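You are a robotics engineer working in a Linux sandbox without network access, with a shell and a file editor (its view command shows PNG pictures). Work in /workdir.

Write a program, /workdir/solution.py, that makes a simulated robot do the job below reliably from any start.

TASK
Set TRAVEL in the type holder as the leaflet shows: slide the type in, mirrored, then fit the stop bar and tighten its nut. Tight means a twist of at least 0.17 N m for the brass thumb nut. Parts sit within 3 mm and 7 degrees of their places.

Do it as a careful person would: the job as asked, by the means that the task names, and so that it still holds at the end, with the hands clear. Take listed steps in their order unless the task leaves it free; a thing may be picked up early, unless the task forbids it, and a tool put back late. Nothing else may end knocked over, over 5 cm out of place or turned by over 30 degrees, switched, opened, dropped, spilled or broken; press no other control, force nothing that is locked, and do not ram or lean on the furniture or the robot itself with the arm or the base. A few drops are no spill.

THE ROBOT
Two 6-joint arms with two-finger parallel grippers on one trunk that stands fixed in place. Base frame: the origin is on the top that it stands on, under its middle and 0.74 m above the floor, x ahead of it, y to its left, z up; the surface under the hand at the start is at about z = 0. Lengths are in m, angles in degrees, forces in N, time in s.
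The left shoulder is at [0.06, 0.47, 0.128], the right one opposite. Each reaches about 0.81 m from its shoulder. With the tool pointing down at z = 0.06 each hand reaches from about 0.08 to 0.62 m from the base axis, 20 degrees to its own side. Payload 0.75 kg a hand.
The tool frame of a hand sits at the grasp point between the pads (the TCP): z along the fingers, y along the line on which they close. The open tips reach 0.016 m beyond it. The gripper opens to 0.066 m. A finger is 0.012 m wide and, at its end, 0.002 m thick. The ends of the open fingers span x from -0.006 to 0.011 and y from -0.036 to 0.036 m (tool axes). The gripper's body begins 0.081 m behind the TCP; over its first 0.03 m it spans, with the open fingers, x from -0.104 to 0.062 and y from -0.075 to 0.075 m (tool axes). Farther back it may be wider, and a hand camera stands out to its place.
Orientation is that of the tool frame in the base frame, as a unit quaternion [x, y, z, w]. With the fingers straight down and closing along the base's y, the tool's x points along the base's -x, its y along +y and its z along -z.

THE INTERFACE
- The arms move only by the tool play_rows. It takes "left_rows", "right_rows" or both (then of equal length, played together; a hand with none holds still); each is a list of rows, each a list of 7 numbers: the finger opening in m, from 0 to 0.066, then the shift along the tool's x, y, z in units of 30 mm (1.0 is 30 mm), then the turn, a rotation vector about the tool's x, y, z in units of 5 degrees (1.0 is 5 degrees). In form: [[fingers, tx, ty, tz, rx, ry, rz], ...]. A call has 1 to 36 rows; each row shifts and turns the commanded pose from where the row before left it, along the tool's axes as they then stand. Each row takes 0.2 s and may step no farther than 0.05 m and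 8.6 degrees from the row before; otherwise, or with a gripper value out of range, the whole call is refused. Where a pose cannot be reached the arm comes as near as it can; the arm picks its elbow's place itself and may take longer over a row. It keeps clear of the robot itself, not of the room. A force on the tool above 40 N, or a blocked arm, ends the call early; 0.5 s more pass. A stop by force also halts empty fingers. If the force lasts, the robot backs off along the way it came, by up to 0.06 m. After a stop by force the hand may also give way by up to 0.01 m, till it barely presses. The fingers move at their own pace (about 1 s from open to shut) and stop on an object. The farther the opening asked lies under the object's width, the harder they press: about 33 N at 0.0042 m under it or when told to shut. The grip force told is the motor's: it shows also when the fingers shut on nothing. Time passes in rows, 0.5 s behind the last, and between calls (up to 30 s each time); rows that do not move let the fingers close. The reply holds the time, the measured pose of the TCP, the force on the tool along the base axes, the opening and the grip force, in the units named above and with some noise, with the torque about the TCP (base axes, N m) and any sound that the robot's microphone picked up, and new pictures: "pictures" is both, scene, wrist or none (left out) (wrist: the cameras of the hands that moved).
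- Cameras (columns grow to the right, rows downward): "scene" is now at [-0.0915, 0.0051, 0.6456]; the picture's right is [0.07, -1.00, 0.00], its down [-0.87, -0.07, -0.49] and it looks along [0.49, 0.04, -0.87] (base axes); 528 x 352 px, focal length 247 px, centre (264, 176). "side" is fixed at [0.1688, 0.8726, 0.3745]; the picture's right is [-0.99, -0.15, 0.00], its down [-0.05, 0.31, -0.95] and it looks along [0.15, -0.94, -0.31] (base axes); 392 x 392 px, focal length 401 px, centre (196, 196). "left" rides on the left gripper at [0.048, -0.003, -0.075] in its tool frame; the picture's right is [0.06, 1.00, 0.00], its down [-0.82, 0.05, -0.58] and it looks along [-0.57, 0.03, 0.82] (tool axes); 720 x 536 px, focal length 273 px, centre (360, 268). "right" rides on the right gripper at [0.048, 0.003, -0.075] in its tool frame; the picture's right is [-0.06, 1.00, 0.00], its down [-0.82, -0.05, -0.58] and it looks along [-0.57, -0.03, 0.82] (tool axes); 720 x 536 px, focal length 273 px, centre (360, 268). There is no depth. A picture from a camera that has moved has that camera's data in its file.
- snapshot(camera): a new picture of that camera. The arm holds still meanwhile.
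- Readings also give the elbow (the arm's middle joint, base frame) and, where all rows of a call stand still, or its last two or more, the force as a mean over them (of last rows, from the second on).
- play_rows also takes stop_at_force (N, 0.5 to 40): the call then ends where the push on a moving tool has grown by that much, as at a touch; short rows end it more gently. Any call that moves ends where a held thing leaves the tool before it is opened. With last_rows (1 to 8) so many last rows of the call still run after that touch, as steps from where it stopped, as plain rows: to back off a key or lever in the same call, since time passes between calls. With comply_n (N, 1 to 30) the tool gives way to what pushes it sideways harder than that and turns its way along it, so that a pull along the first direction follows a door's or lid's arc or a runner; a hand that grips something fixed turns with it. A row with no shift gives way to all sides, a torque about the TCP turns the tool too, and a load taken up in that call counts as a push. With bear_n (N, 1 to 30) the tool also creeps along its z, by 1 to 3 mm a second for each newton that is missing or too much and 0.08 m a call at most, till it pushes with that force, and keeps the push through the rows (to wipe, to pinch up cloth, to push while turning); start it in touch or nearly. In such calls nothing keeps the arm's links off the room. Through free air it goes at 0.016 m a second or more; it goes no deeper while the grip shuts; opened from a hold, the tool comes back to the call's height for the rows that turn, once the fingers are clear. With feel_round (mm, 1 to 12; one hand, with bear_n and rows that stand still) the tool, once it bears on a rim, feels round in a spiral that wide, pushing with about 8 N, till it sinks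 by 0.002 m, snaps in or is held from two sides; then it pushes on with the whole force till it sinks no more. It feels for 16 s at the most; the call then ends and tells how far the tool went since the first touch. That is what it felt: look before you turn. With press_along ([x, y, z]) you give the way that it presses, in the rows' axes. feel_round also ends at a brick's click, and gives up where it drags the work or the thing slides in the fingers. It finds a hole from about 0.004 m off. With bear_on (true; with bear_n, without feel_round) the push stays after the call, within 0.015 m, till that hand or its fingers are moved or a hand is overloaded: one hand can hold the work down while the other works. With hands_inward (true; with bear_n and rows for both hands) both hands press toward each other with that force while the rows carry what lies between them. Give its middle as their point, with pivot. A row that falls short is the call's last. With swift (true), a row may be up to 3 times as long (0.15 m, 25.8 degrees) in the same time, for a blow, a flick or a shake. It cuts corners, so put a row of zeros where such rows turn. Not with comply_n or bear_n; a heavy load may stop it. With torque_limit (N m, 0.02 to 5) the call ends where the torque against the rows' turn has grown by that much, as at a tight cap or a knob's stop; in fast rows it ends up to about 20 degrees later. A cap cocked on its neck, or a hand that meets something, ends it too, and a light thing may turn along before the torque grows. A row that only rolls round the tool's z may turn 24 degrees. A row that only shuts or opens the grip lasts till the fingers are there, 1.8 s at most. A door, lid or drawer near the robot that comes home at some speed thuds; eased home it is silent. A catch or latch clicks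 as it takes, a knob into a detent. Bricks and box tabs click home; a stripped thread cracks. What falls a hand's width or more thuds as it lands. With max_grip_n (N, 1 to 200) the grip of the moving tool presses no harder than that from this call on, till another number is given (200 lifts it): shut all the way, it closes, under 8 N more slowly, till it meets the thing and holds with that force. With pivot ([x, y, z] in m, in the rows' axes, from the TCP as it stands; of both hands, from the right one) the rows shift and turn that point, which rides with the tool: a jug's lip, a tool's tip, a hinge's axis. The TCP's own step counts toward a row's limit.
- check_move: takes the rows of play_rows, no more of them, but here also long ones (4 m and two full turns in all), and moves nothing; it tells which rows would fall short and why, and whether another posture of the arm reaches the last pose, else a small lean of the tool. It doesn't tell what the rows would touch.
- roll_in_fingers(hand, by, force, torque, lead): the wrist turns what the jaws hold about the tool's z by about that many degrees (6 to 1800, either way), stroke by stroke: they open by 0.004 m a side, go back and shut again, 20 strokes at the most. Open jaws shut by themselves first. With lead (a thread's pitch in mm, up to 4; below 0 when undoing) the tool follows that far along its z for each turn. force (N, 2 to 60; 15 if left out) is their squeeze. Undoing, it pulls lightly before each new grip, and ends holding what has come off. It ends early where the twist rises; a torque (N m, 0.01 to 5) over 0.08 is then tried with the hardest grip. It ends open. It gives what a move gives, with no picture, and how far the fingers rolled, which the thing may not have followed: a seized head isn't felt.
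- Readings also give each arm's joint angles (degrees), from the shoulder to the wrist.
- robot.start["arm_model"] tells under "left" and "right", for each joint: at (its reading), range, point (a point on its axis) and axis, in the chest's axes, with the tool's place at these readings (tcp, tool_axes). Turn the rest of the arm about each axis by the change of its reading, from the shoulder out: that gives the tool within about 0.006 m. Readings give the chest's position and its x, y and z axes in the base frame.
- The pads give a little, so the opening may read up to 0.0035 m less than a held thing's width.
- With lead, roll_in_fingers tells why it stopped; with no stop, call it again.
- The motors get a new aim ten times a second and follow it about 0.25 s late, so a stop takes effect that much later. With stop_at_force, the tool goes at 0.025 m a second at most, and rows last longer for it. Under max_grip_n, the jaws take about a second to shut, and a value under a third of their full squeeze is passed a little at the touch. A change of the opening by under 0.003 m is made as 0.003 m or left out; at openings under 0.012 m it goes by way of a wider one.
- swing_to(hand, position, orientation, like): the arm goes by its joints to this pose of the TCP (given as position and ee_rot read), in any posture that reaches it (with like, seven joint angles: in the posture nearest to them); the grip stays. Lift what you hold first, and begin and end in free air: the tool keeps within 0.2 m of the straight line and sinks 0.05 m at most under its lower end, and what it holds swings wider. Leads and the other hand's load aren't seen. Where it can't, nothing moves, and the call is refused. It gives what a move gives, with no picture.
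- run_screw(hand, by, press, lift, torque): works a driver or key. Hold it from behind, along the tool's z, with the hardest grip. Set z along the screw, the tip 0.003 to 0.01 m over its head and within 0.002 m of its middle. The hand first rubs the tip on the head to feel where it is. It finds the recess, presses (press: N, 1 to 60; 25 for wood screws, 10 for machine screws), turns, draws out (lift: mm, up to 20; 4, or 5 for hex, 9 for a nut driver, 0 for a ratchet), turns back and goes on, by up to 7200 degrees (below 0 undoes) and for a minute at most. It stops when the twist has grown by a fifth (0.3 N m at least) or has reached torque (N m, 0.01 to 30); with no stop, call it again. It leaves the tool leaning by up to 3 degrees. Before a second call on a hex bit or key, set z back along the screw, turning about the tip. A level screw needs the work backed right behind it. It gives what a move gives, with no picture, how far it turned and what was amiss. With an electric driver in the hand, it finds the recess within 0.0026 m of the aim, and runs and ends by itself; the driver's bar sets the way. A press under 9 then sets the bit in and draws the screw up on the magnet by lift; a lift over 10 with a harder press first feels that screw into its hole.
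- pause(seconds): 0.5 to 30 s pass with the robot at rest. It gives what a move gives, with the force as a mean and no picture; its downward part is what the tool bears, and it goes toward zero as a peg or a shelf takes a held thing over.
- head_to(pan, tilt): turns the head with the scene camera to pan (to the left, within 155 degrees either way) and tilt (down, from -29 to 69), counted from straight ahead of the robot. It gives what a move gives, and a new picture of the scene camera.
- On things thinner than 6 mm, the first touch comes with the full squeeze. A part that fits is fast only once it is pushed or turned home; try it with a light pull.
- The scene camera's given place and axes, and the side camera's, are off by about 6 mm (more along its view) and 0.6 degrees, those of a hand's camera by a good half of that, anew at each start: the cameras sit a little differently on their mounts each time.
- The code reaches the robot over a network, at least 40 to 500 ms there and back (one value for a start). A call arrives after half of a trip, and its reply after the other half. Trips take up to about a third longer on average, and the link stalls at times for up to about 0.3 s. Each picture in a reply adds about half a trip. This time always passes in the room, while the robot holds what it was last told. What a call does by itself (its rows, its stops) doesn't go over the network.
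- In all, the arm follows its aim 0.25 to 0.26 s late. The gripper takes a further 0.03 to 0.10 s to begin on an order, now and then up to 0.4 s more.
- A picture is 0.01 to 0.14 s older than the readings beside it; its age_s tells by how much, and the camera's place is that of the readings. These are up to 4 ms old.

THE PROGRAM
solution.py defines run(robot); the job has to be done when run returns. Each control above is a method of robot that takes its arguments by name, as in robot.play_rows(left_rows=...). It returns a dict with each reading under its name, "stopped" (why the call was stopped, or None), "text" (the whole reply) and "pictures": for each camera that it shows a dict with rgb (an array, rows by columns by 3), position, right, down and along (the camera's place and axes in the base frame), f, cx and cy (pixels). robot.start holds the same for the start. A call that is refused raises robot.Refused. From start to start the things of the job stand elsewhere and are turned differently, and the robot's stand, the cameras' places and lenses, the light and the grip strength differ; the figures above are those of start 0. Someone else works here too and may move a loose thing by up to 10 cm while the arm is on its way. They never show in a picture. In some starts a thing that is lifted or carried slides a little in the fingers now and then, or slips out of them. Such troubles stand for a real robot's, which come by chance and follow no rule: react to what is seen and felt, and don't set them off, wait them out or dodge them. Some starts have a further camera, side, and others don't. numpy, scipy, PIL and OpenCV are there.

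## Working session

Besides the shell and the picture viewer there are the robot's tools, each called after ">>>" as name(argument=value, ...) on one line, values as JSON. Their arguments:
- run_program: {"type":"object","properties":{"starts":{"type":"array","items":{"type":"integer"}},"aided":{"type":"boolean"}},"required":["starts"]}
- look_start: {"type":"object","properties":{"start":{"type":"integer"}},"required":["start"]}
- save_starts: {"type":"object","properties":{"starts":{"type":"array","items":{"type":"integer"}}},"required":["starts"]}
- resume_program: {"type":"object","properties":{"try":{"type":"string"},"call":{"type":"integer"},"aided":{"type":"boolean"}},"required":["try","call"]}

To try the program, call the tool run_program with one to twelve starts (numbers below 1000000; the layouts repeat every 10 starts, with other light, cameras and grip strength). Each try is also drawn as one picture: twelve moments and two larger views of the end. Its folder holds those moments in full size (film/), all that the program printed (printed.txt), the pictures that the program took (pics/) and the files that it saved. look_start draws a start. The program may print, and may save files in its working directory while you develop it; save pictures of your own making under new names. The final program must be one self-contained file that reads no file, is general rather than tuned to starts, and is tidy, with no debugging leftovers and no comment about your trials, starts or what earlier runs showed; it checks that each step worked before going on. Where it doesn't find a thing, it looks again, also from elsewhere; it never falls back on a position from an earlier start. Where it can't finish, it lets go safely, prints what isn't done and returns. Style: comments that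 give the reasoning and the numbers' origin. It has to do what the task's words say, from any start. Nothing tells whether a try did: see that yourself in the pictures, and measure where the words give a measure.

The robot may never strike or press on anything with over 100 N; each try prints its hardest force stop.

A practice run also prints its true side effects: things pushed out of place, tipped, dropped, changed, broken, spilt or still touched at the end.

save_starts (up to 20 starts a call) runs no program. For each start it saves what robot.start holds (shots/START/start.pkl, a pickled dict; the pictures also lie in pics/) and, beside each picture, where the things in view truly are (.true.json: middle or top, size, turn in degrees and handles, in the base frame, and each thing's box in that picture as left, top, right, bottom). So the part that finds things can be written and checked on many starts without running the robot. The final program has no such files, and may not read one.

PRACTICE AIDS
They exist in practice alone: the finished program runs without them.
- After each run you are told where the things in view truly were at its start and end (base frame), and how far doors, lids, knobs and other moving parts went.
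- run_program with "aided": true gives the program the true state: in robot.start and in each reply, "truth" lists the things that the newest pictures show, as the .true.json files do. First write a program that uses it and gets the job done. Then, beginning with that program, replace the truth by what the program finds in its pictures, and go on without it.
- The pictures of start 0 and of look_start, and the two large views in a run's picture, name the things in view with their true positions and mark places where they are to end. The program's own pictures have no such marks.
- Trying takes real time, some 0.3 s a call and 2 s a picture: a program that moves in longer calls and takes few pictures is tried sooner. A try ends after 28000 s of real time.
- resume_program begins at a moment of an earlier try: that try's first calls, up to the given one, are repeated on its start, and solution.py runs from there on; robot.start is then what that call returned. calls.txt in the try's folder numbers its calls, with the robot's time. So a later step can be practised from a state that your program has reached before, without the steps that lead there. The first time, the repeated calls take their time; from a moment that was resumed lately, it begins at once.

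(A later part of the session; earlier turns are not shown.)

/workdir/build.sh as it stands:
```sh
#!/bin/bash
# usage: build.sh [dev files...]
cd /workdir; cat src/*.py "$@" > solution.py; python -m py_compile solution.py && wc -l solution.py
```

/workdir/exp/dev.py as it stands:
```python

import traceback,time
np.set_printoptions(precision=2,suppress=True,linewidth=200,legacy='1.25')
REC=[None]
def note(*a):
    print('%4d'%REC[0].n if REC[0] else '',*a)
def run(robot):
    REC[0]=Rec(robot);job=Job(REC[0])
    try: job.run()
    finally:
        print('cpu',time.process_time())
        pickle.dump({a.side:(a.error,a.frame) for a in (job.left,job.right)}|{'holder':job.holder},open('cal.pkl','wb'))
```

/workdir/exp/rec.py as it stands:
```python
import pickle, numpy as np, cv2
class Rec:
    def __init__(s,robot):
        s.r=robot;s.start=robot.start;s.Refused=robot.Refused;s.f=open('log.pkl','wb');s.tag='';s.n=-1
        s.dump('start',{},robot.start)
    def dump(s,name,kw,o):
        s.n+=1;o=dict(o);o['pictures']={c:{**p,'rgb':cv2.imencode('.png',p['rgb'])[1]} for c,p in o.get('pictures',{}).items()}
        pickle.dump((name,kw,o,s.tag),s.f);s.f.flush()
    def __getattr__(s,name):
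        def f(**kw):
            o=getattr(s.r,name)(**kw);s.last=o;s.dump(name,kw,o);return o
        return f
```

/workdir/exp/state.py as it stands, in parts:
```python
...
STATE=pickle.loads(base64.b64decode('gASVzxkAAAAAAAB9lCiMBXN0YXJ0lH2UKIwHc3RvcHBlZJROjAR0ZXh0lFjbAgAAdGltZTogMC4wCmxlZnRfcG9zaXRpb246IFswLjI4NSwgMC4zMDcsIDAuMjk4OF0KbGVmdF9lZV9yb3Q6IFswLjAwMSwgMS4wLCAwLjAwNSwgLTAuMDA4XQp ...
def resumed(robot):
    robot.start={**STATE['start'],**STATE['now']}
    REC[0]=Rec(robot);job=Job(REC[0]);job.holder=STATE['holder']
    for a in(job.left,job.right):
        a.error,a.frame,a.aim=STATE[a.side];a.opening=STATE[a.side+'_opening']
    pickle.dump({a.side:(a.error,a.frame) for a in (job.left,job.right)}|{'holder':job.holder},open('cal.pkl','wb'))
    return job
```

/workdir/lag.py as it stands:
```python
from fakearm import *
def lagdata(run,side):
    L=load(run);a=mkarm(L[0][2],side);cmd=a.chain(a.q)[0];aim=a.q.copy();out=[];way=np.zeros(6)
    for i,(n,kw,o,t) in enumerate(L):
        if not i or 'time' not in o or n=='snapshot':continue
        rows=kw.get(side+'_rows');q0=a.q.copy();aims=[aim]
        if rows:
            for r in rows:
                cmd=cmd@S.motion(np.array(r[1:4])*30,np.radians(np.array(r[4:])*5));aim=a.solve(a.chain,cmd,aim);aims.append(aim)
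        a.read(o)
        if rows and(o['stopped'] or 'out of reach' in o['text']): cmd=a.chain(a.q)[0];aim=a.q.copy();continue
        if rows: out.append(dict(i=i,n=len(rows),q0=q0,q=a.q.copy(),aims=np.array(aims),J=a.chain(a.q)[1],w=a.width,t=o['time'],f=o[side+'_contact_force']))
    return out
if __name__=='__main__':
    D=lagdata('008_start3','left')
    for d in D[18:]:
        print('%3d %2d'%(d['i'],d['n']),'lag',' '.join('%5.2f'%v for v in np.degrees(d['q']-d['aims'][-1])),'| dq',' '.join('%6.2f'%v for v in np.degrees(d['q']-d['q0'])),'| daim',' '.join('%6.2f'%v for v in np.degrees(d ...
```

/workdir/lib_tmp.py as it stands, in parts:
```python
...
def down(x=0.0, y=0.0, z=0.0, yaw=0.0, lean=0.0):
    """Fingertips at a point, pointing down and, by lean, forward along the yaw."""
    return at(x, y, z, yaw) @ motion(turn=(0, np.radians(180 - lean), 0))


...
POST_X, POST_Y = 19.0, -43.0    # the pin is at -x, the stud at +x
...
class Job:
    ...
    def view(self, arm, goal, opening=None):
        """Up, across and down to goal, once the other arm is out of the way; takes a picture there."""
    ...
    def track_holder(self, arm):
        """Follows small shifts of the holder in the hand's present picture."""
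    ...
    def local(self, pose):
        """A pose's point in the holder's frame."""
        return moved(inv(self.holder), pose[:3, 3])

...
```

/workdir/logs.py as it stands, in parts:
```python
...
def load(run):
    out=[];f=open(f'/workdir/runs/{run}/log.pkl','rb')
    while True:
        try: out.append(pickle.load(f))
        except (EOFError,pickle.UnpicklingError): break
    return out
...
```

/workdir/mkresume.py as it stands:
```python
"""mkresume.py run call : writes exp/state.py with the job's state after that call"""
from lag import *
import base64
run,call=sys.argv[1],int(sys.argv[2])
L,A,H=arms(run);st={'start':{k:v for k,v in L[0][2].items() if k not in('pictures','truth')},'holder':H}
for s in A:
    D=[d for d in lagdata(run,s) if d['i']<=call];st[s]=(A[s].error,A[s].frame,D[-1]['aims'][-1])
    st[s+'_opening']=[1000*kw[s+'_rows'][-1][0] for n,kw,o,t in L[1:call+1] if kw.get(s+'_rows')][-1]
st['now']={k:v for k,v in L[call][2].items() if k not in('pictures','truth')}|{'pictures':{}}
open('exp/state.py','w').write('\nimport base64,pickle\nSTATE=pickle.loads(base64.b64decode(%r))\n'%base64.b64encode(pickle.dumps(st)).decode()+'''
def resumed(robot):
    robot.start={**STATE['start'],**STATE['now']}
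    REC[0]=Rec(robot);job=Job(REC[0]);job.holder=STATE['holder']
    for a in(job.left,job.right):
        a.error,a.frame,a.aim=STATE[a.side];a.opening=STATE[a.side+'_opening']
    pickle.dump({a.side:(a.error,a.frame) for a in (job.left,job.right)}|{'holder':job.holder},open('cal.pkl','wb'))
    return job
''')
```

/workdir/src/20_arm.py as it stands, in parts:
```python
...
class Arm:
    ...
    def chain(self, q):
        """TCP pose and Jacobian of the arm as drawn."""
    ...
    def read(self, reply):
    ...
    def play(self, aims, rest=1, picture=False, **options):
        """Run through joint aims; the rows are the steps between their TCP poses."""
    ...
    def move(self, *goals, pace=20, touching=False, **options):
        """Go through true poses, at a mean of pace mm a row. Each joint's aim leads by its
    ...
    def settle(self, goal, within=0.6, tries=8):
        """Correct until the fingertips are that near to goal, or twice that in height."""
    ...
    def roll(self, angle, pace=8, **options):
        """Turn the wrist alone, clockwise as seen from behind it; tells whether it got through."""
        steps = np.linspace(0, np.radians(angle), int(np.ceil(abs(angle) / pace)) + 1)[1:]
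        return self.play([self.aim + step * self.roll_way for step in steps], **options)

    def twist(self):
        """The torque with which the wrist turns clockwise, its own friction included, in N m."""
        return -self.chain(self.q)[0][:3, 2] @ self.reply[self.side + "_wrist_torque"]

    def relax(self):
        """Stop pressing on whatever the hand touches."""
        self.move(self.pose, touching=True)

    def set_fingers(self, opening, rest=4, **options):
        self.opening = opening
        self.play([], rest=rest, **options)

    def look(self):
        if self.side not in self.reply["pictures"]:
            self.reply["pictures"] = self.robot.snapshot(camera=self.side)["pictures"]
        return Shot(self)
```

```bash
cd /workdir && grep -v "settle" runs/014_start3/printed.txt | cut -c1-200 | sed -n '24,200p'
```

```text
  35    thread -2.5 [-0.44 -1.08 -2.14] [-0.6, 5.1, 11.4]
  38       track stop bar [-0.34 -1.88  0.27] [-0.02 -0.04  0.56] 0.82
  40    look left thumb nut [0.45 2.43 2.88] 0.0 0.88
  41       track thumb nut [-0.73  0.24 -0.11] [ 0.02  0.04 -0.  ] 0.89
  44    width -1.1000000000000014 23.3
  46       holder [-0.1   1.97] -0.07 0.8 160
  46       track thumb nut [-0.59  0.18  0.02] [ 1.87  3.64 -0.12] 0.97
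  48       holder [ 0.02 -0.01] 0.07 0.69 122
  48       track thumb nut [ 0.6  -0.31 -0.7 ] [-1.28 -0.4  -0.01] 0.93
  54    thread 10.0 [-0.29  0.67 -0.12] [3.0, -4.3, -2.3]
  60    thread 8.5 [-0.34  0.6  -1.41] [1.4, -2.3, 10.4]
  61    thread 7.0 [-0.34  0.6  -2.81] [0.5, 1.3, 12.0]
  62    thread 5.5 [-0.18  0.9  -3.31] [-1.8, 1.6, 11.6]
  64 0 0 tw 0.071 lag 0.26 j7 55.8 w 23.1 g 23.5 [ 17.01 -43.19  45.26] [-2.3, 4.4, 10.8] None
  65 0 1 tw 0.070 lag 0.26 j7 -34.3 w 22.9 g 23.1 [ 19.28 -40.82  44.26] [-1.8, 2.5, 10.4] None
  66 0 2 tw 0.098 lag 0.15 j7 -124.4 w 23.1 g 23.2 [ 21.08 -42.71  43.25] [0.7, 0.4, 6.4] None
  68 [(' nut', [0.349, 0.139, 0.044], 2.0), ('lder', [0.33, 0.183, 0.02], -90.0)]
  69 back tw -0.046 lag -0.32 j7 145.2 w 34.0 g 0.0 [ 16.84 -40.52  37.56] [-1.1, 1.1, 0.8] None
  71 grip tw 0.029 lag -0.31 j7 142.2 w 24.4 g 6.7 [ 18.97 -42.36  40.33] [1.5, -2.5, 0.4] None
  76 [(' nut', [0.349, 0.14, 0.044], 111.0), ('lder', [0.33, 0.183, 0.02], -90.0)]
  77 back tw -0.062 lag -0.64 j7 141.8 w 34.5 g 0.0 [ 19.3  -41.83  41.13] [1.0, -1.9, -0.2] None
  85 grip tw 0.050 lag -0.13 j7 143.0 w 24.4 g 7.0 [ 18.69 -43.47  39.06] [2.7, -2.0, 0.0] None
  90 [(' nut', [0.348, 0.14, 0.043], -143.0), ('lder', [0.329, 0.183, 0.02], -90.0)]
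  91 back tw -0.058 lag -0.46 j7 142.7 w 34.3 g 0.0 [ 16.5  -43.22  38.39] [0.3, 0.5, -0.7] None
  95 grip tw -0.040 lag 0.01 j7 142.8 w 24.4 g 6.4 [ 18.19 -42.98  40.6 ] [4.2, -3.0, -0.9] None
  96 3 0 tw 0.049 lag 0.12 j7 52.9 w 24.4 g 6.7 [ 17.89 -42.68  40.41] [3.7, -4.1, 0.1] None
  97 3 1 tw 0.049 lag -0.03 j7 -37.2 w 23.6 g 7.0 [ 18.31 -40.76  40.52] [2.5, -1.7, 0.2] None
  98 3 2 tw 0.064 lag 0.06 j7 -127.1 w 23.6 g 6.5 [ 19.39 -42.5   40.83] [2.3, -1.5, -0.4] None
 100 [(' nut', [0.347, 0.14, 0.042], -33.0), ('lder', [0.328, 0.183, 0.02], -91.0)]
 101 back tw -0.060 lag -0.73 j7 142.1 w 34.5 g 0.0 [ 17.74 -41.91  41.52] [1.3, -0.1, -1.1] None
 104 grip tw -0.043 lag -0.68 j7 142.7 w 24.4 g 6.8 [ 17.27 -42.82  41.13] [-0.2, -3.3, -0.7] None
 109 [(' nut', [0.347, 0.14, 0.042], 73.0), ('lder', [0.329, 0.183, 0.02], -91.0)]
 110 back tw -0.048 lag -0.80 j7 142.6 w 34.5 g 0.1 [ 19.69 -40.79  42.96] [0.2, 0.4, -1.2] None
 114 grip tw -0.021 lag -0.28 j7 142.7 w 24.4 g 6.7 [ 17.22 -43.42  39.27] [-4.8, 2.9, 2.1] None
 119 [(' nut', [0.347, 0.14, 0.041], -179.0), ('lder', [0.329, 0.183, 0.02], -90.0)]
 120 back tw -0.051 lag -0.80 j7 142.2 w 34.5 g 0.0 [ 20.95 -43.89  39.04] [-0.4, 0.9, 0.5] None
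 129 grip tw 0.059 lag -0.10 j7 142.7 w 24.4 g 7.1 [ 17.25 -44.31  38.68] [-3.7, 4.0, 2.7] None
 134 [(' nut', [0.347, 0.14, 0.04], -72.0), ('lder', [0.329, 0.183, 0.02], -90.0)]
 135 back tw -0.007 lag -0.62 j7 142.1 w 33.4 g 0.1 [ 20.63 -43.94  38.74] [-2.6, 3.1, -0.3] None
 140 grip tw -0.040 lag -0.32 j7 142.5 w 24.6 g 6.5 [ 17.37 -43.32  41.73] [-2.9, 2.7, 0.4] None
 141 7 0 tw -0.058 lag -0.53 j7 127.3 w 24.0 g 5.9 [ 16.58 -44.78  42.04] [0.1, -1.3, 0.1] None
 142 7 1 tw 0.059 lag 0.14 j7 113.0 w 23.6 g 6.6 [ 16.17 -44.78  42.34] [-1.6, 0.6, -0.7] None
 143 7 2 tw 0.077 lag 0.33 j7 98.2 w 23.4 g 6.5 [ 15.78 -44.53  42.22] [-1.9, 0.6, -0.7] None
 144 7 3 tw 0.067 lag 0.22 j7 83.1 w 23.4 g 6.9 [ 15.42 -44.04  42.25] [-1.6, 1.8, -0.8] None
 145 7 4 tw 0.077 lag 0.39 j7 68.3 w 23.4 g 6.7 [ 15.52 -43.49  42.53] [-3.0, 2.7, 0.1] None
 146 7 5 tw 0.104 lag 0.21 j7 53.1 w 23.4 g 7.0 [ 15.6  -42.91  42.84] [-3.6, 1.9, -0.1] None
 147 7 6 tw 0.057 lag -0.24 j7 37.6 w 23.4 g 6.8 [ 16.05 -42.32  42.76] [-2.2, 2.1, -0.1] None
 148 7 7 tw 0.118 lag 0.16 j7 23.0 w 23.4 g 6.5 [ 16.83 -42.57  43.21] [-1.9, 3.0, 0.1] None
 149 7 8 tw 0.031 lag -0.29 j7 7.6 w 23.6 g 6.3 [ 17.13 -42.72  43.52] [-2.8, 3.6, -0.2] None
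 150 7 9 tw 0.060 lag -0.07 j7 -7.2 w 23.6 g 6.5 [ 17.52 -42.53  43.82] [-3.1, 3.7, -4.1] None
 151 7 10 tw 0.060 lag -0.37 j7 -22.5 w 23.6 g 6.6 [ 17.66 -42.73  43.91] [-2.2, 3.5, -3.7] None
 152 7 11 tw 0.067 lag -0.12 j7 -37.3 w 23.4 g 6.5 [ 17.66 -42.95  44.01] [-0.9, 0.2, -3.1] None
 153 7 12 tw 0.113 lag 0.07 j7 -52.1 w 23.6 g 6.6 [ 17.63 -42.95  44.02] [-1.0, 0.1, -1.7] None
 154 7 13 tw 0.055 lag -0.25 j7 -67.4 w 23.6 g 6.7 [ 17.54 -42.95  44.02] [-1.7, 1.5, -2.7] None
 155 7 14 tw 0.036 lag 0.05 j7 -82.1 w 23.6 g 6.6 [ 17.55 -42.94  44.01] [-1.5, -0.1, -1.7] None
 156 7 15 tw 0.030 lag -0.46 j7 -97.6 w 23.4 g 6.6 [ 17.55 -42.86  44.02] [-3.0, 3.3, -3.2] None
 157 7 16 tw 0.046 lag -0.40 j7 -112.5 w 23.4 g 6.8 [ 17.74 -42.77  44.02] [-3.0, 2.0, -2.2] None
 158 7 17 tw 0.059 lag -0.13 j7 -127.3 w 23.4 g 6.4 [ 18.08 -42.88  44.11] [-2.2, 2.7, -2.6] None
 160 [(' nut', [0.348, 0.139, 0.039], 37.0), ('lder', [0.329, 0.183, 0.02], -90.0)]
 161 back tw -0.019 lag -0.63 j7 142.2 w 34.3 g 0.1 [ 21.02 -44.34  45.83] [-0.4, 0.7, -1.3] None
 165 grip tw -0.029 lag -0.63 j7 142.5 w 24.4 g 6.7 [ 17.6  -42.74  41.09] [3.1, -2.7, -0.5] None
 166 8 0 tw 0.058 lag -0.23 j7 127.9 w 24.4 g 6.4 [ 17.62 -42.74  41.08] [1.6, -2.2, 0.0] None
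 167 8 1 tw 0.042 lag -0.37 j7 112.7 w 24.4 g 5.9 [ 17.72 -42.62  41.17] [0.2, -0.4, -0.1] None
 168 8 2 tw 0.053 lag -0.38 j7 97.7 w 24.4 g 6.6 [ 17.72 -42.74  41.28] [1.7, -0.4, 0.2] None
 169 8 3 tw 0.011 lag -0.15 j7 83.0 w 24.4 g 7.5 [ 17.49 -42.85  41.39] [0.2, 0.8, -0.3] None
 170 8 4 tw 0.013 lag -0.45 j7 67.7 w 23.6 g 5.9 [ 16.77 -43.03  41.2 ] [0.4, 0.3, -0.3] None
 171 8 5 tw 0.075 lag 0.16 j7 53.3 w 23.4 g 6.4 [ 17.13 -42.91  41.27] [2.7, 0.1, 0.0] None
 172 8 6 tw 0.052 lag -0.26 j7 37.9 w 23.4 g 6.8 [ 17.1  -42.8   41.28] [1.1, 0.7, 0.4] None
 173 8 7 tw 0.041 lag -0.36 j7 22.8 w 23.4 g 6.8 [ 17.08 -42.61  41.28] [0.5, -0.5, 0.2] None
 174 8 8 tw 0.084 lag -0.09 j7 8.0 w 23.4 g 6.6 [ 17.18 -42.27  41.47] [-0.5, 0.0, 0.1] None
 175 8 9 tw 0.128 lag 0.43 j7 -6.4 w 23.8 g 7.3 [ 16.95 -41.65  41.58] [0.2, 0.9, -0.1] None
 176 [(' nut', [0.348, 0.139, 0.039], -85.0), ('lder', [0.329, 0.183, 0.02], -90.0)]
 177 hard tw 0.068 lag -0.23 j7 -7.1 w 23.4 g 22.4 [ 16.95 -41.65  41.58] [1.0, -0.6, 0.6] None
 178 0 tw 0.168 lag 0.08 j7 -8.3 w 23.4 g 21.9 [ 16.96 -41.62  41.56] [2.1, -0.4, 0.4] None
 179 [(' nut', [0.348, 0.139, 0.039], -87.0), ('lder', [0.329, 0.183, 0.02], -90.0)]
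 180 1 tw 0.143 lag 0.05 j7 -9.8 w 23.4 g 22.6 [ 16.93 -41.66  41.58] [1.6, 0.0, -0.5] None
 181 2 tw 0.142 lag 0.09 j7 -11.3 w 23.4 g 21.9 [ 17.04 -41.56  41.58] [0.8, 0.3, -0.6] None
 182 3 tw 0.187 lag 0.15 j7 -12.7 w 23.4 g 21.5 [ 17.03 -41.61  41.59] [2.0, 0.0, -0.5] None
 183 [(' nut', [0.348, 0.139, 0.039], -91.0), ('lder', [0.329, 0.183, 0.02], -90.0)]
 184 4 tw 0.201 lag 0.83 j7 -13.6 w 23.4 g 21.9 [ 17.05 -41.57  41.58] [1.1, -0.5, 0.5] None
 185 5 tw 0.209 lag 0.21 j7 -15.7 w 23.4 g 21.3 [ 17.02 -41.37  41.59] [1.7, 0.5, 0.6] None
 186 6 tw 0.245 lag 0.65 j7 -16.7 w 23.6 g 22.1 [ 17.04 -41.14  41.58] [1.4, -0.2, 0.4] None
 187 [(' nut', [0.348, 0.139, 0.039], -94.0), ('lder', [0.329, 0.183, 0.02], -90.0)]
 188 7 tw 0.275 lag 0.50 j7 -18.4 w 23.6 g 22.8 [ 16.94 -41.05  41.48] [1.0, 0.1, 2.7] None
 189 8 tw 0.192 lag 0.03 j7 -20.4 w 23.6 g 22.4 [ 16.92 -40.75  41.48] [-0.3, 1.6, -0.3] None
 190 9 tw 0.245 lag 0.62 j7 -21.3 w 23.6 g 22.5 [ 16.92 -40.55  41.48] [1.0, 0.7, 1.0] None
 191 [(' nut', [0.348, 0.139, 0.039], -95.0), ('lder', [0.329, 0.183, 0.02], -90.0)]
 192 10 tw 0.145 lag 0.10 j7 -23.3 w 23.6 g 21.9 [ 16.9  -40.35  41.59] [0.1, 1.1, -0.2] None
 193 11 tw 0.071 lag -0.15 j7 -25.0 w 23.2 g 21.9 [ 16.89 -39.82  41.59] [0.0, 3.2, 0.4] None
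 194 12 tw 0.012 lag 0.04 j7 -26.3 w 22.8 g 20.8 [ 16.98 -38.75  42.07] [-1.4, 4.5, -0.6] None
 195 [(' nut', [0.348, 0.139, 0.039], -95.0), ('lder', [0.329, 0.183, 0.02], -90.0)]
 196 13 tw 0.051 lag -0.01 j7 -27.9 w 22.6 g 20.5 [ 17.05 -38.38  42.08] [-1.6, 5.0, -0.6] None
 197 14 tw 0.111 lag 0.42 j7 -29.0 w 22.5 g 20.1 [ 17.14 -38.34  41.78] [-0.3, 2.5, 4.0] None
 198 15 tw 0.105 lag -0.00 j7 -30.9 w 22.3 g 18.9 [ 17.22 -37.94  41.79] [0.1, 2.6, 1.2] None
 199 [(' nut', [0.348, 0.139, 0.039], -95.0), ('lder', [0.329, 0.183, 0.02], -90.0)]
 200 16 tw 0.122 lag 0.42 j7 -32.0 w 22.3 g 19.3 [ 17.35 -37.55  41.78] [-1.4, 4.0, 1.6] None
 201 17 tw 0.130 lag 0.50 j7 -33.4 w 22.2 g 19.4 [ 17.43 -37.35  41.78] [-0.6, 3.6, 2.3] None
 202 18 tw 0.135 lag 0.27 j7 -35.1 w 22.1 g 19.4 [ 17.54 -37.05  41.78] [-0.3, 2.5, 0.6] None
 203 [(' nut', [0.348, 0.139, 0.039], -95.0), ('lder', [0.329, 0.183, 0.02], -90.0)]
 204 19 tw 0.182 lag 0.44 j7 -36.4 w 22.1 g 19.0 [ 17.75 -36.86  41.68] [-1.8, 3.9, 1.7] None
 205 20 tw 0.123 lag 0.19 j7 -38.2 w 22.1 g 18.9 [ 17.83 -36.55  41.68] [-3.1, 4.6, 1.6] None
 206 21 tw 0.234 lag 0.54 j7 -39.3 w 22.1 g 18.9 [ 17.93 -36.46  41.68] [-1.7, 4.8, 0.6] None
 207 [(' nut', [0.348, 0.139, 0.039], -95.0), ('lder', [0.329, 0.182, 0.02], -90.0)]
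 208 22 tw 0.010 lag 0.00 j7 -41.8 w 0.0 g 18.3 [ 19.44 -32.23  42.07] [-1.4, 2.4, -0.3] stopped in row 3 (left hand): the held thing left the tool; the commanded pose is now the measured one
 209 23 tw 0.017 lag 0.15 j7 -43.2 w 0.0 g 18.3 [ 19.78 -32.75  42.06] [0.2, -0.2, 0.0] None
 210 24 tw 0.043 lag 0.50 j7 -44.3 w 0.0 g 18.0 [ 19.43 -32.32  42.07] [-1.1, 1.2, -1.0] None
 211 [(' nut', [0.349, 0.134, 0.039], -96.0), ('lder', [0.33, 0.178, 0.02], -91.0)]
 212 open tw 0.009 lag 0.01 j7 -44.8 w 34.0 g 0.0 [ 20.17 -33.18  42.17] [0.8, -0.5, 0.9] None
 213 [(' nut', [0.349, 0.134, 0.039], -96.0), ('lder', [0.33, 0.178, 0.02], -91.0)]
```

```bash
cd /workdir && python - <<'E'
s=open('lag.py').read()
s=s.replace("cmd=a.chain(a.q)[0];aim=a.q.copy();out=[]","aim=pickle.load(open(f'/workdir/runs/{run}/cal.pkl','rb')).get(side+'_aim',a.q.copy());cmd=a.chain(aim)[0];aim0=aim;out=[dict(i=0,n=0,q0=a.q,q=a.q,aims=np.array([aim]),J=a.chain(a.q)[1],w=0,t=0,f=0)]")
open('lag.py','w').write(s)
s=open('mkresume.py').read()
s=s.replace("|{'holder':job.holder},open","|{'holder':job.holder}|{a.side+'_aim':a.aim for a in (job.left,job.right)},open")
s=s.replace("if kw.get(s+'_rows')][-1]","if kw.get(s+'_rows')][-1:];st[s+'_opening']=(st[s+'_opening']+[66])[0]")
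s=s.replace("st['now']={k:v for k,v in L[call][2]","st['now']={k:v for k,v in [o for n,kw,o,t in L[:call+1] if n!='snapshot'][-1]")
open('mkresume.py','w').write(s)
import pickle
exec(open('exp/state.py').read())
c=pickle.load(open('runs/014_start3/cal.pkl','rb'))
for s in('left','right'): c[s+'_aim']=STATE[s][2]
pickle.dump(c,open('runs/014_start3/cal.pkl','wb'))
E
python mkresume.py 014_start3 176; sed -n '468,470p' runs/014_start3/calls.txt
cat > exp/r2.py <<'E'
def run(robot):
    job=resumed(robot);a=job.left
    def tr():
        a.look();T=job.robot.last.get('truth',[])
        return [(t['centre'],t['yaw']) for t in T if 'nut' in t['name'] or 'holder' in t['name']]
    def tw():
        r=[a.twist()]
        for _ in range(3): a.play([],rest=1);r.append(a.twist())
        return np.array(r)
    def st(*x):
        r=tw();note(*x,r,'tw %.3f j7 %.1f w %.1f g %.1f'%(r.mean(),np.degrees(a.q[5]),a.width,a.reply['left_grip_force']),job.local(a.pose),a.reply['left_contact_force'],a.reply['stopped'])
    a.set_fingers(34)
    for z,yaw in((41,0),(36,0),(26,0)):
        job.view(a,job.holder@down(POST_X,POST_Y,60,yaw),34);job.track_holder(a);job.track_holder(a)
        g=job.holder@down(POST_X,POST_Y,z,yaw);a.move(g,pace=4);a.settle(g,.6)
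        a.set_fingers(0,rest=6,max_grip_n=200);a.relax();st('grip',z);note(tr());w=a.width
        for c in range(12):
            a.roll(2,rest=1);st(c)
            if a.width<w-1.2:break
        a.set_fingers(32);note(tr())
        g=a.pose;a.set_fingers(0,rest=6);a.roll(-16,pace=2);a.set_fingers(32);note('undone',tr())
E
./build.sh exp/rec.py exp/dev.py exp/state.py exp/r2.py
```

```text
468 884.3 s play_rows
469 884.4 s snapshot
470 886.2 s play_rows
1093 solution.py
```

>>> resume_program(try="014_start3", call=469, aided=true)

```text
start 3: the program ran to its end; ended at 1070 s after 199 calls; force stops 0; side effects: none; picture: runs/015_start3/film.png
truly, at the start (base frame, m): brass diamond ornament middle [0.315, 0.461, 0.014], turned -107.0 degrees; brass l letter middle [0.233, 0.008, 0.014], turned -91.0 degrees; brass e letter middle [0.3, 0.413, 0.014], turned -107.0 degrees; brass v letter middle [0.252, 0.48, 0.014], turned -107.0 degrees; brass a letter middle [0.177, 0.009, 0.014], turned -91.0 degrees; brass r letter middle [0.364, 0.393, 0.014], turned -107.0 degrees; brass t letter middle [0.378, 0.441, 0.014], turned -107.0 degrees; brass diamond ornament middle [0.289, 0.007, 0.014], turned -91.0 degrees; blank type spacer middle [0.176, -0.041, 0.014], turned -91.0 degrees; black stop bar middle [0.351, -0.019, 0.009], turned -1.0 degrees; brass thumb nut middle [0.292, -0.043, 0.012], turned 179.0 degrees; terrazzo candle base middle [0.33, -0.445, 0.064], turned -90.0 degrees; candle holder leaflet middle [0.605, -0.445, 0.133], turned -90.0 degrees; green saucer bead middle [0.446, -0.625, 0.016], turned -90.0 degrees; teal drum bead middle [0.374, -0.265, 0.02], turned -90.0 degrees; beeswax candle middle [0.374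, -0.697, 0.051], turned -90.0 degrees
truly, at the end (base frame, m): brass e letter middle [0.329, 0.257, 0.024], turned -91.0 degrees; brass v letter middle [0.329, 0.239, 0.024], turned -91.0 degrees; brass a letter middle [0.329, 0.22, 0.024], turned -91.0 degrees; brass r letter middle [0.329, 0.201, 0.024], turned -91.0 degrees; brass t letter middle [0.329, 0.183, 0.024], turned -91.0 degrees; brass diamond ornament middle [0.328, 0.168, 0.024], turned -91.0 degrees; blank type spacer middle [0.328, 0.155, 0.024], turned -91.0 degrees; black stop bar middle [0.329, 0.139, 0.027], turned 90.0 degrees; brass thumb nut middle [0.348, 0.14, 0.039], turned -81.0 degrees; steel type holder middle [0.329, 0.183, 0.02], turned -90.0 degrees; blue type tray middle [0.262, -0.018, 0.004], turned -91.0 degrees; wooden ball bead middle [0.302, -0.265, 0.023], turned -90.0 degrees; pink saucer bead middle [0.23, -0.265, 0.016], turned -90.0 degrees; teal drum bead middle [0.302, -0.193, 0.02], turned -90.0 degrees; pink saucer bead middle [0.23, -0.193, 0.016], turned -90.0 degrees; brass p letter middle [0.232, -0.042, 0.014], turned -91.0 degrees
w 0.094 j7 38.3 w 23.1 g 22.8 [ 18.16 -42.7   36.13] [-1.5, 0.0, 0.3] None
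 112 7 [0.16 0.1  0.04 0.07] tw 0.091 j7 36.7 w 23.1 g 23.0 [ 18.09 -42.63  36.13] [-0.5, -1.6, -0.2] None
 116 8 [0.19 0.14 0.15 0.13] tw 0.149 j7 34.9 w 23.1 g 23.2 [ 18.13 -42.74  36.03] [0.4, -1.7, 0.6] None
 120 9 [0.17 0.16 0.15 0.15] tw 0.159 j7 32.6 w 23.1 g 23.3 [ 18.03 -42.61  36.14] [-1.0, 1.3, -0.4] None
 124 10 [0.29 0.16 0.18 0.11] tw 0.184 j7 30.9 w 23.1 g 23.9 [ 18.07 -42.63  36.14] [0.5, -0.9, 0.1] None
 128 11 [0.27 0.22 0.25 0.17] tw 0.227 j7 28.6 w 23.1 g 23.2 [ 18.13 -42.63  36.14] [-0.3, -1.0, -0.1] None
 130 [([0.348, 0.14, 0.039], -94.0), ([0.329, 0.183, 0.02], -90.0)]
 134 undone [([0.348, 0.14, 0.039], -81.0), ([0.329, 0.183, 0.02], -90.0)]
 136       holder [-0.23  0.37] 0.04 0.81 198
 136       holder [-0.  0.] 0.0 0.81 198
 139       settle 2 [-0.38  0.39  0.11] [0.08 0.02 0.06]
 144 grip 26 [ 0.01 -0.02 -0.04 -0.03] tw -0.021 j7 51.8 w 21.9 g 22.9 [ 19.31 -43.42  26.07] [-1.1, -0.3, 0.6] None
 145 [([0.348, 0.14, 0.039], -81.0), ([0.329, 0.183, 0.02], -90.0)]
 149 0 [ 0.07  0.03  0.04 -0.01] tw 0.033 j7 49.8 w 21.7 g 23.2 [ 19.22 -43.33  25.97] [-1.5, 0.9, -0.6] None
 153 1 [0.05 0.06 0.01 0.03] tw 0.036 j7 48.2 w 21.5 g 23.7 [ 19.46 -43.43  25.85] [0.5, -1.2, -0.5] None
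 157 2 [-0.01  0.   -0.01 -0.03] tw -0.011 j7 46.0 w 21.3 g 22.9 [ 19.35 -43.44  25.86] [-1.5, 2.1, -0.1] None
 161 3 [0.07 0.1  0.07 0.07] tw 0.075 j7 44.5 w 21.1 g 23.0 [ 19.59 -43.41  25.74] [1.7, -2.3, 0.3] None
 165 4 [0.11 0.11 0.08 0.06] tw 0.091 j7 42.2 w 21.1 g 23.2 [ 19.19 -43.42  25.86] [-1.3, 0.6, 0.8] None
 169 5 [0.12 0.1  0.09 0.05] tw 0.088 j7 40.1 w 21.1 g 22.8 [ 19.19 -43.48  25.88] [0.5, -1.3, -0.2] None
 173 6 [0.19 0.14 0.13 0.11] tw 0.146 j7 38.8 w 21.1 g 23.1 [ 19.24 -43.45  25.85] [-0.5, -1.1, -0.3] None
 177 7 [0.17 0.1  0.12 0.09] tw 0.119 j7 36.1 w 21.1 g 22.6 [ 19.15 -43.44  25.77] [-0.1, -1.5, 0.4] None
 181 8 [0.19 0.15 0.17 0.12] tw 0.159 j7 34.9 w 21.1 g 22.9 [ 19.2  -43.39  25.74] [0.3, -1.1, 0.6] None
 185 9 [0.19 0.12 0.12 0.12] tw 0.135 j7 32.3 w 21.1 g 23.3 [ 19.12 -43.43  25.76] [0.5, -1.4, 0.1] None
 189 10 [0.23 0.27 0.2  0.16] tw 0.215 j7 30.1 w 21.1 g 22.8 [ 19.44 -43.29  25.68] [1.2, -0.5, 0.4] None
 193 11 [0.16 0.15 0.17 0.18] tw 0.168 j7 28.8 w 21.1 g 23.5 [ 19.4  -43.23  25.65] [1.5, -2.4, 0.6] None
 195 [([0.348, 0.14, 0.039], -95.0), ([0.329, 0.183, 0.02], -90.0)]
 199 undone [([0.348, 0.14, 0.039], -81.0), ([0.329, 0.183, 0.02], -90.0)]
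```

```bash
cd /workdir && cat runs/015_start3/printed.txt | cut -c1-160 | head -40
```

```text
   3       holder [-0.86  1.41] -0.55 0.81 195
   3       holder [0. 0.] -0.0 0.81 195
   8       settle 4 [ 0.06  0.01 -0.29] [ 0.09  0.09 -0.27]
  13 grip 41 [ 0.03  0.03  0.02 -0.01] tw 0.020 j7 52.2 w 23.7 g 22.3 [ 19.43 -43.08  41.29] [-0.8, 0.4, -0.3] None
  14 [([0.348, 0.139, 0.039], -85.0), ([0.329, 0.183, 0.02], -90.0)]
  18 0 [0.09 0.03 0.04 0.04] tw 0.048 j7 50.4 w 23.7 g 23.4 [ 19.24 -42.99  41.39] [-0.3, 0.6, 1.1] None
  22 1 [0.08 0.11 0.09 0.1 ] tw 0.091 j7 48.7 w 23.6 g 23.0 [ 19.75 -43.01  41.49] [-0.3, -0.2, 0.3] None
  26 2 [ 0.07  0.03  0.05 -0.02] tw 0.034 j7 46.5 w 23.4 g 22.5 [ 19.56 -42.87  41.48] [-0.5, 0.1, -0.2] None
  30 3 [ 0.03 -0.01 -0.   -0.03] tw -0.003 j7 44.2 w 23.2 g 23.1 [ 19.36 -42.91  41.5 ] [-1.0, 1.8, 0.1] None
  34 4 [ 0.01 -0.01  0.01 -0.01] tw -0.000 j7 42.6 w 23.1 g 23.1 [ 19.7  -42.98  41.58] [-0.3, -0.2, 0.1] None
  38 5 [0.09 0.05 0.04 0.03] tw 0.053 j7 40.5 w 22.9 g 23.0 [ 19.63 -42.98  41.57] [-0.1, 0.4, -0.5] None
  42 6 [0.12 0.1  0.11 0.11] tw 0.106 j7 38.6 w 22.9 g 22.7 [ 19.43 -43.    41.69] [0.0, -1.7, 0.1] None
  46 7 [0.12 0.11 0.09 0.07] tw 0.100 j7 36.4 w 22.9 g 23.3 [ 19.34 -43.05  41.71] [0.1, -1.2, 0.1] None
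  50 8 [0.2  0.15 0.12 0.11] tw 0.142 j7 34.7 w 22.9 g 22.8 [ 19.4  -43.02  41.69] [1.6, -2.1, 0.6] None
  54 9 [0.21 0.16 0.13 0.12] tw 0.158 j7 32.5 w 22.9 g 23.4 [ 19.34 -43.02  41.68] [-0.7, -1.0, 0.2] None
  58 10 [0.2  0.17 0.18 0.23] tw 0.199 j7 30.6 w 22.9 g 22.9 [ 19.25 -43.    41.8 ] [-1.0, 0.0, 0.4] None
  62 11 [0.29 0.23 0.22 0.17] tw 0.227 j7 29.1 w 23.1 g 23.7 [ 19.28 -43.04  41.79] [-1.2, 0.3, -0.4] None
  64 [([0.348, 0.14, 0.039], -93.0), ([0.329, 0.183, 0.02], -90.0)]
  68 undone [([0.348, 0.139, 0.039], -82.0), ([0.329, 0.183, 0.02], -90.0)]
  70       holder [0.16 0.05] 0.03 0.82 201
  70       holder [0. 0.] -0.0 0.82 201
  74       settle 3 [ 0.01 -0.13 -0.01] [-0.15  0.1  -0.03]
  79 grip 36 [-0.04 -0.07 -0.02 -0.03] tw -0.039 j7 52.1 w 23.7 g 23.0 [ 18.29 -42.88  36.01] [0.3, -1.2, 0.2] None
  80 [([0.348, 0.139, 0.039], -82.0), ([0.329, 0.183, 0.02], -90.0)]
  84 0 [ 0.06  0.03  0.01 -0.  ] tw 0.023 j7 50.0 w 23.6 g 23.1 [ 18.2  -42.87  36.11] [0.3, -0.7, 0.5] None
  88 1 [ 0.02  0.02  0.04 -0.02] tw 0.014 j7 48.2 w 23.4 g 22.9 [ 18.08 -42.8   36.13] [0.0, 0.7, 0.3] None
  92 2 [0.06 0.03 0.02 0.01] tw 0.030 j7 46.4 w 23.2 g 22.4 [ 18.43 -42.8   36.11] [0.7, -1.7, -0.1] None
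  96 3 [0.09 0.11 0.11 0.08] tw 0.096 j7 44.5 w 23.1 g 22.7 [ 18.31 -42.78  36.12] [-0.8, -0.3, 1.1] None
 100 4 [ 0.11  0.06  0.06 -0.01] tw 0.053 j7 42.4 w 23.1 g 23.1 [ 18.24 -42.82  36.12] [0.7, -1.1, 0.9] None
 104 5 [0.08 0.08 0.08 0.05] tw 0.070 j7 40.7 w 23.1 g 23.5 [ 18.26 -42.7   36.12] [0.0, -1.9, -0.7] None
 108 6 [0.13 0.07 0.1  0.09] tw 0.094 j7 38.3 w 23.1 g 22.8 [ 18.16 -42.7   36.13] [-1.5, 0.0, 0.3] None
 112 7 [0.16 0.1  0.04 0.07] tw 0.091 j7 36.7 w 23.1 g 23.0 [ 18.09 -42.63  36.13] [-0.5, -1.6, -0.2] None
 116 8 [0.19 0.14 0.15 0.13] tw 0.149 j7 34.9 w 23.1 g 23.2 [ 18.13 -42.74  36.03] [0.4, -1.7, 0.6] None
 120 9 [0.17 0.16 0.15 0.15] tw 0.159 j7 32.6 w 23.1 g 23.3 [ 18.03 -42.61  36.14] [-1.0, 1.3, -0.4] None
 124 10 [0.29 0.16 0.18 0.11] tw 0.184 j7 30.9 w 23.1 g 23.9 [ 18.07 -42.63  36.14] [0.5, -0.9, 0.1] None
 128 11 [0.27 0.22 0.25 0.17] tw 0.227 j7 28.6 w 23.1 g 23.2 [ 18.13 -42.63  36.14] [-0.3, -1.0, -0.1] None
 130 [([0.348, 0.14, 0.039], -94.0), ([0.329, 0.183, 0.02], -90.0)]
 134 undone [([0.348, 0.14, 0.039], -81.0), ([0.329, 0.183, 0.02], -90.0)]
 136       holder [-0.23  0.37] 0.04 0.81 198
 136       holder [-0.  0.] 0.0 0.81 198
```

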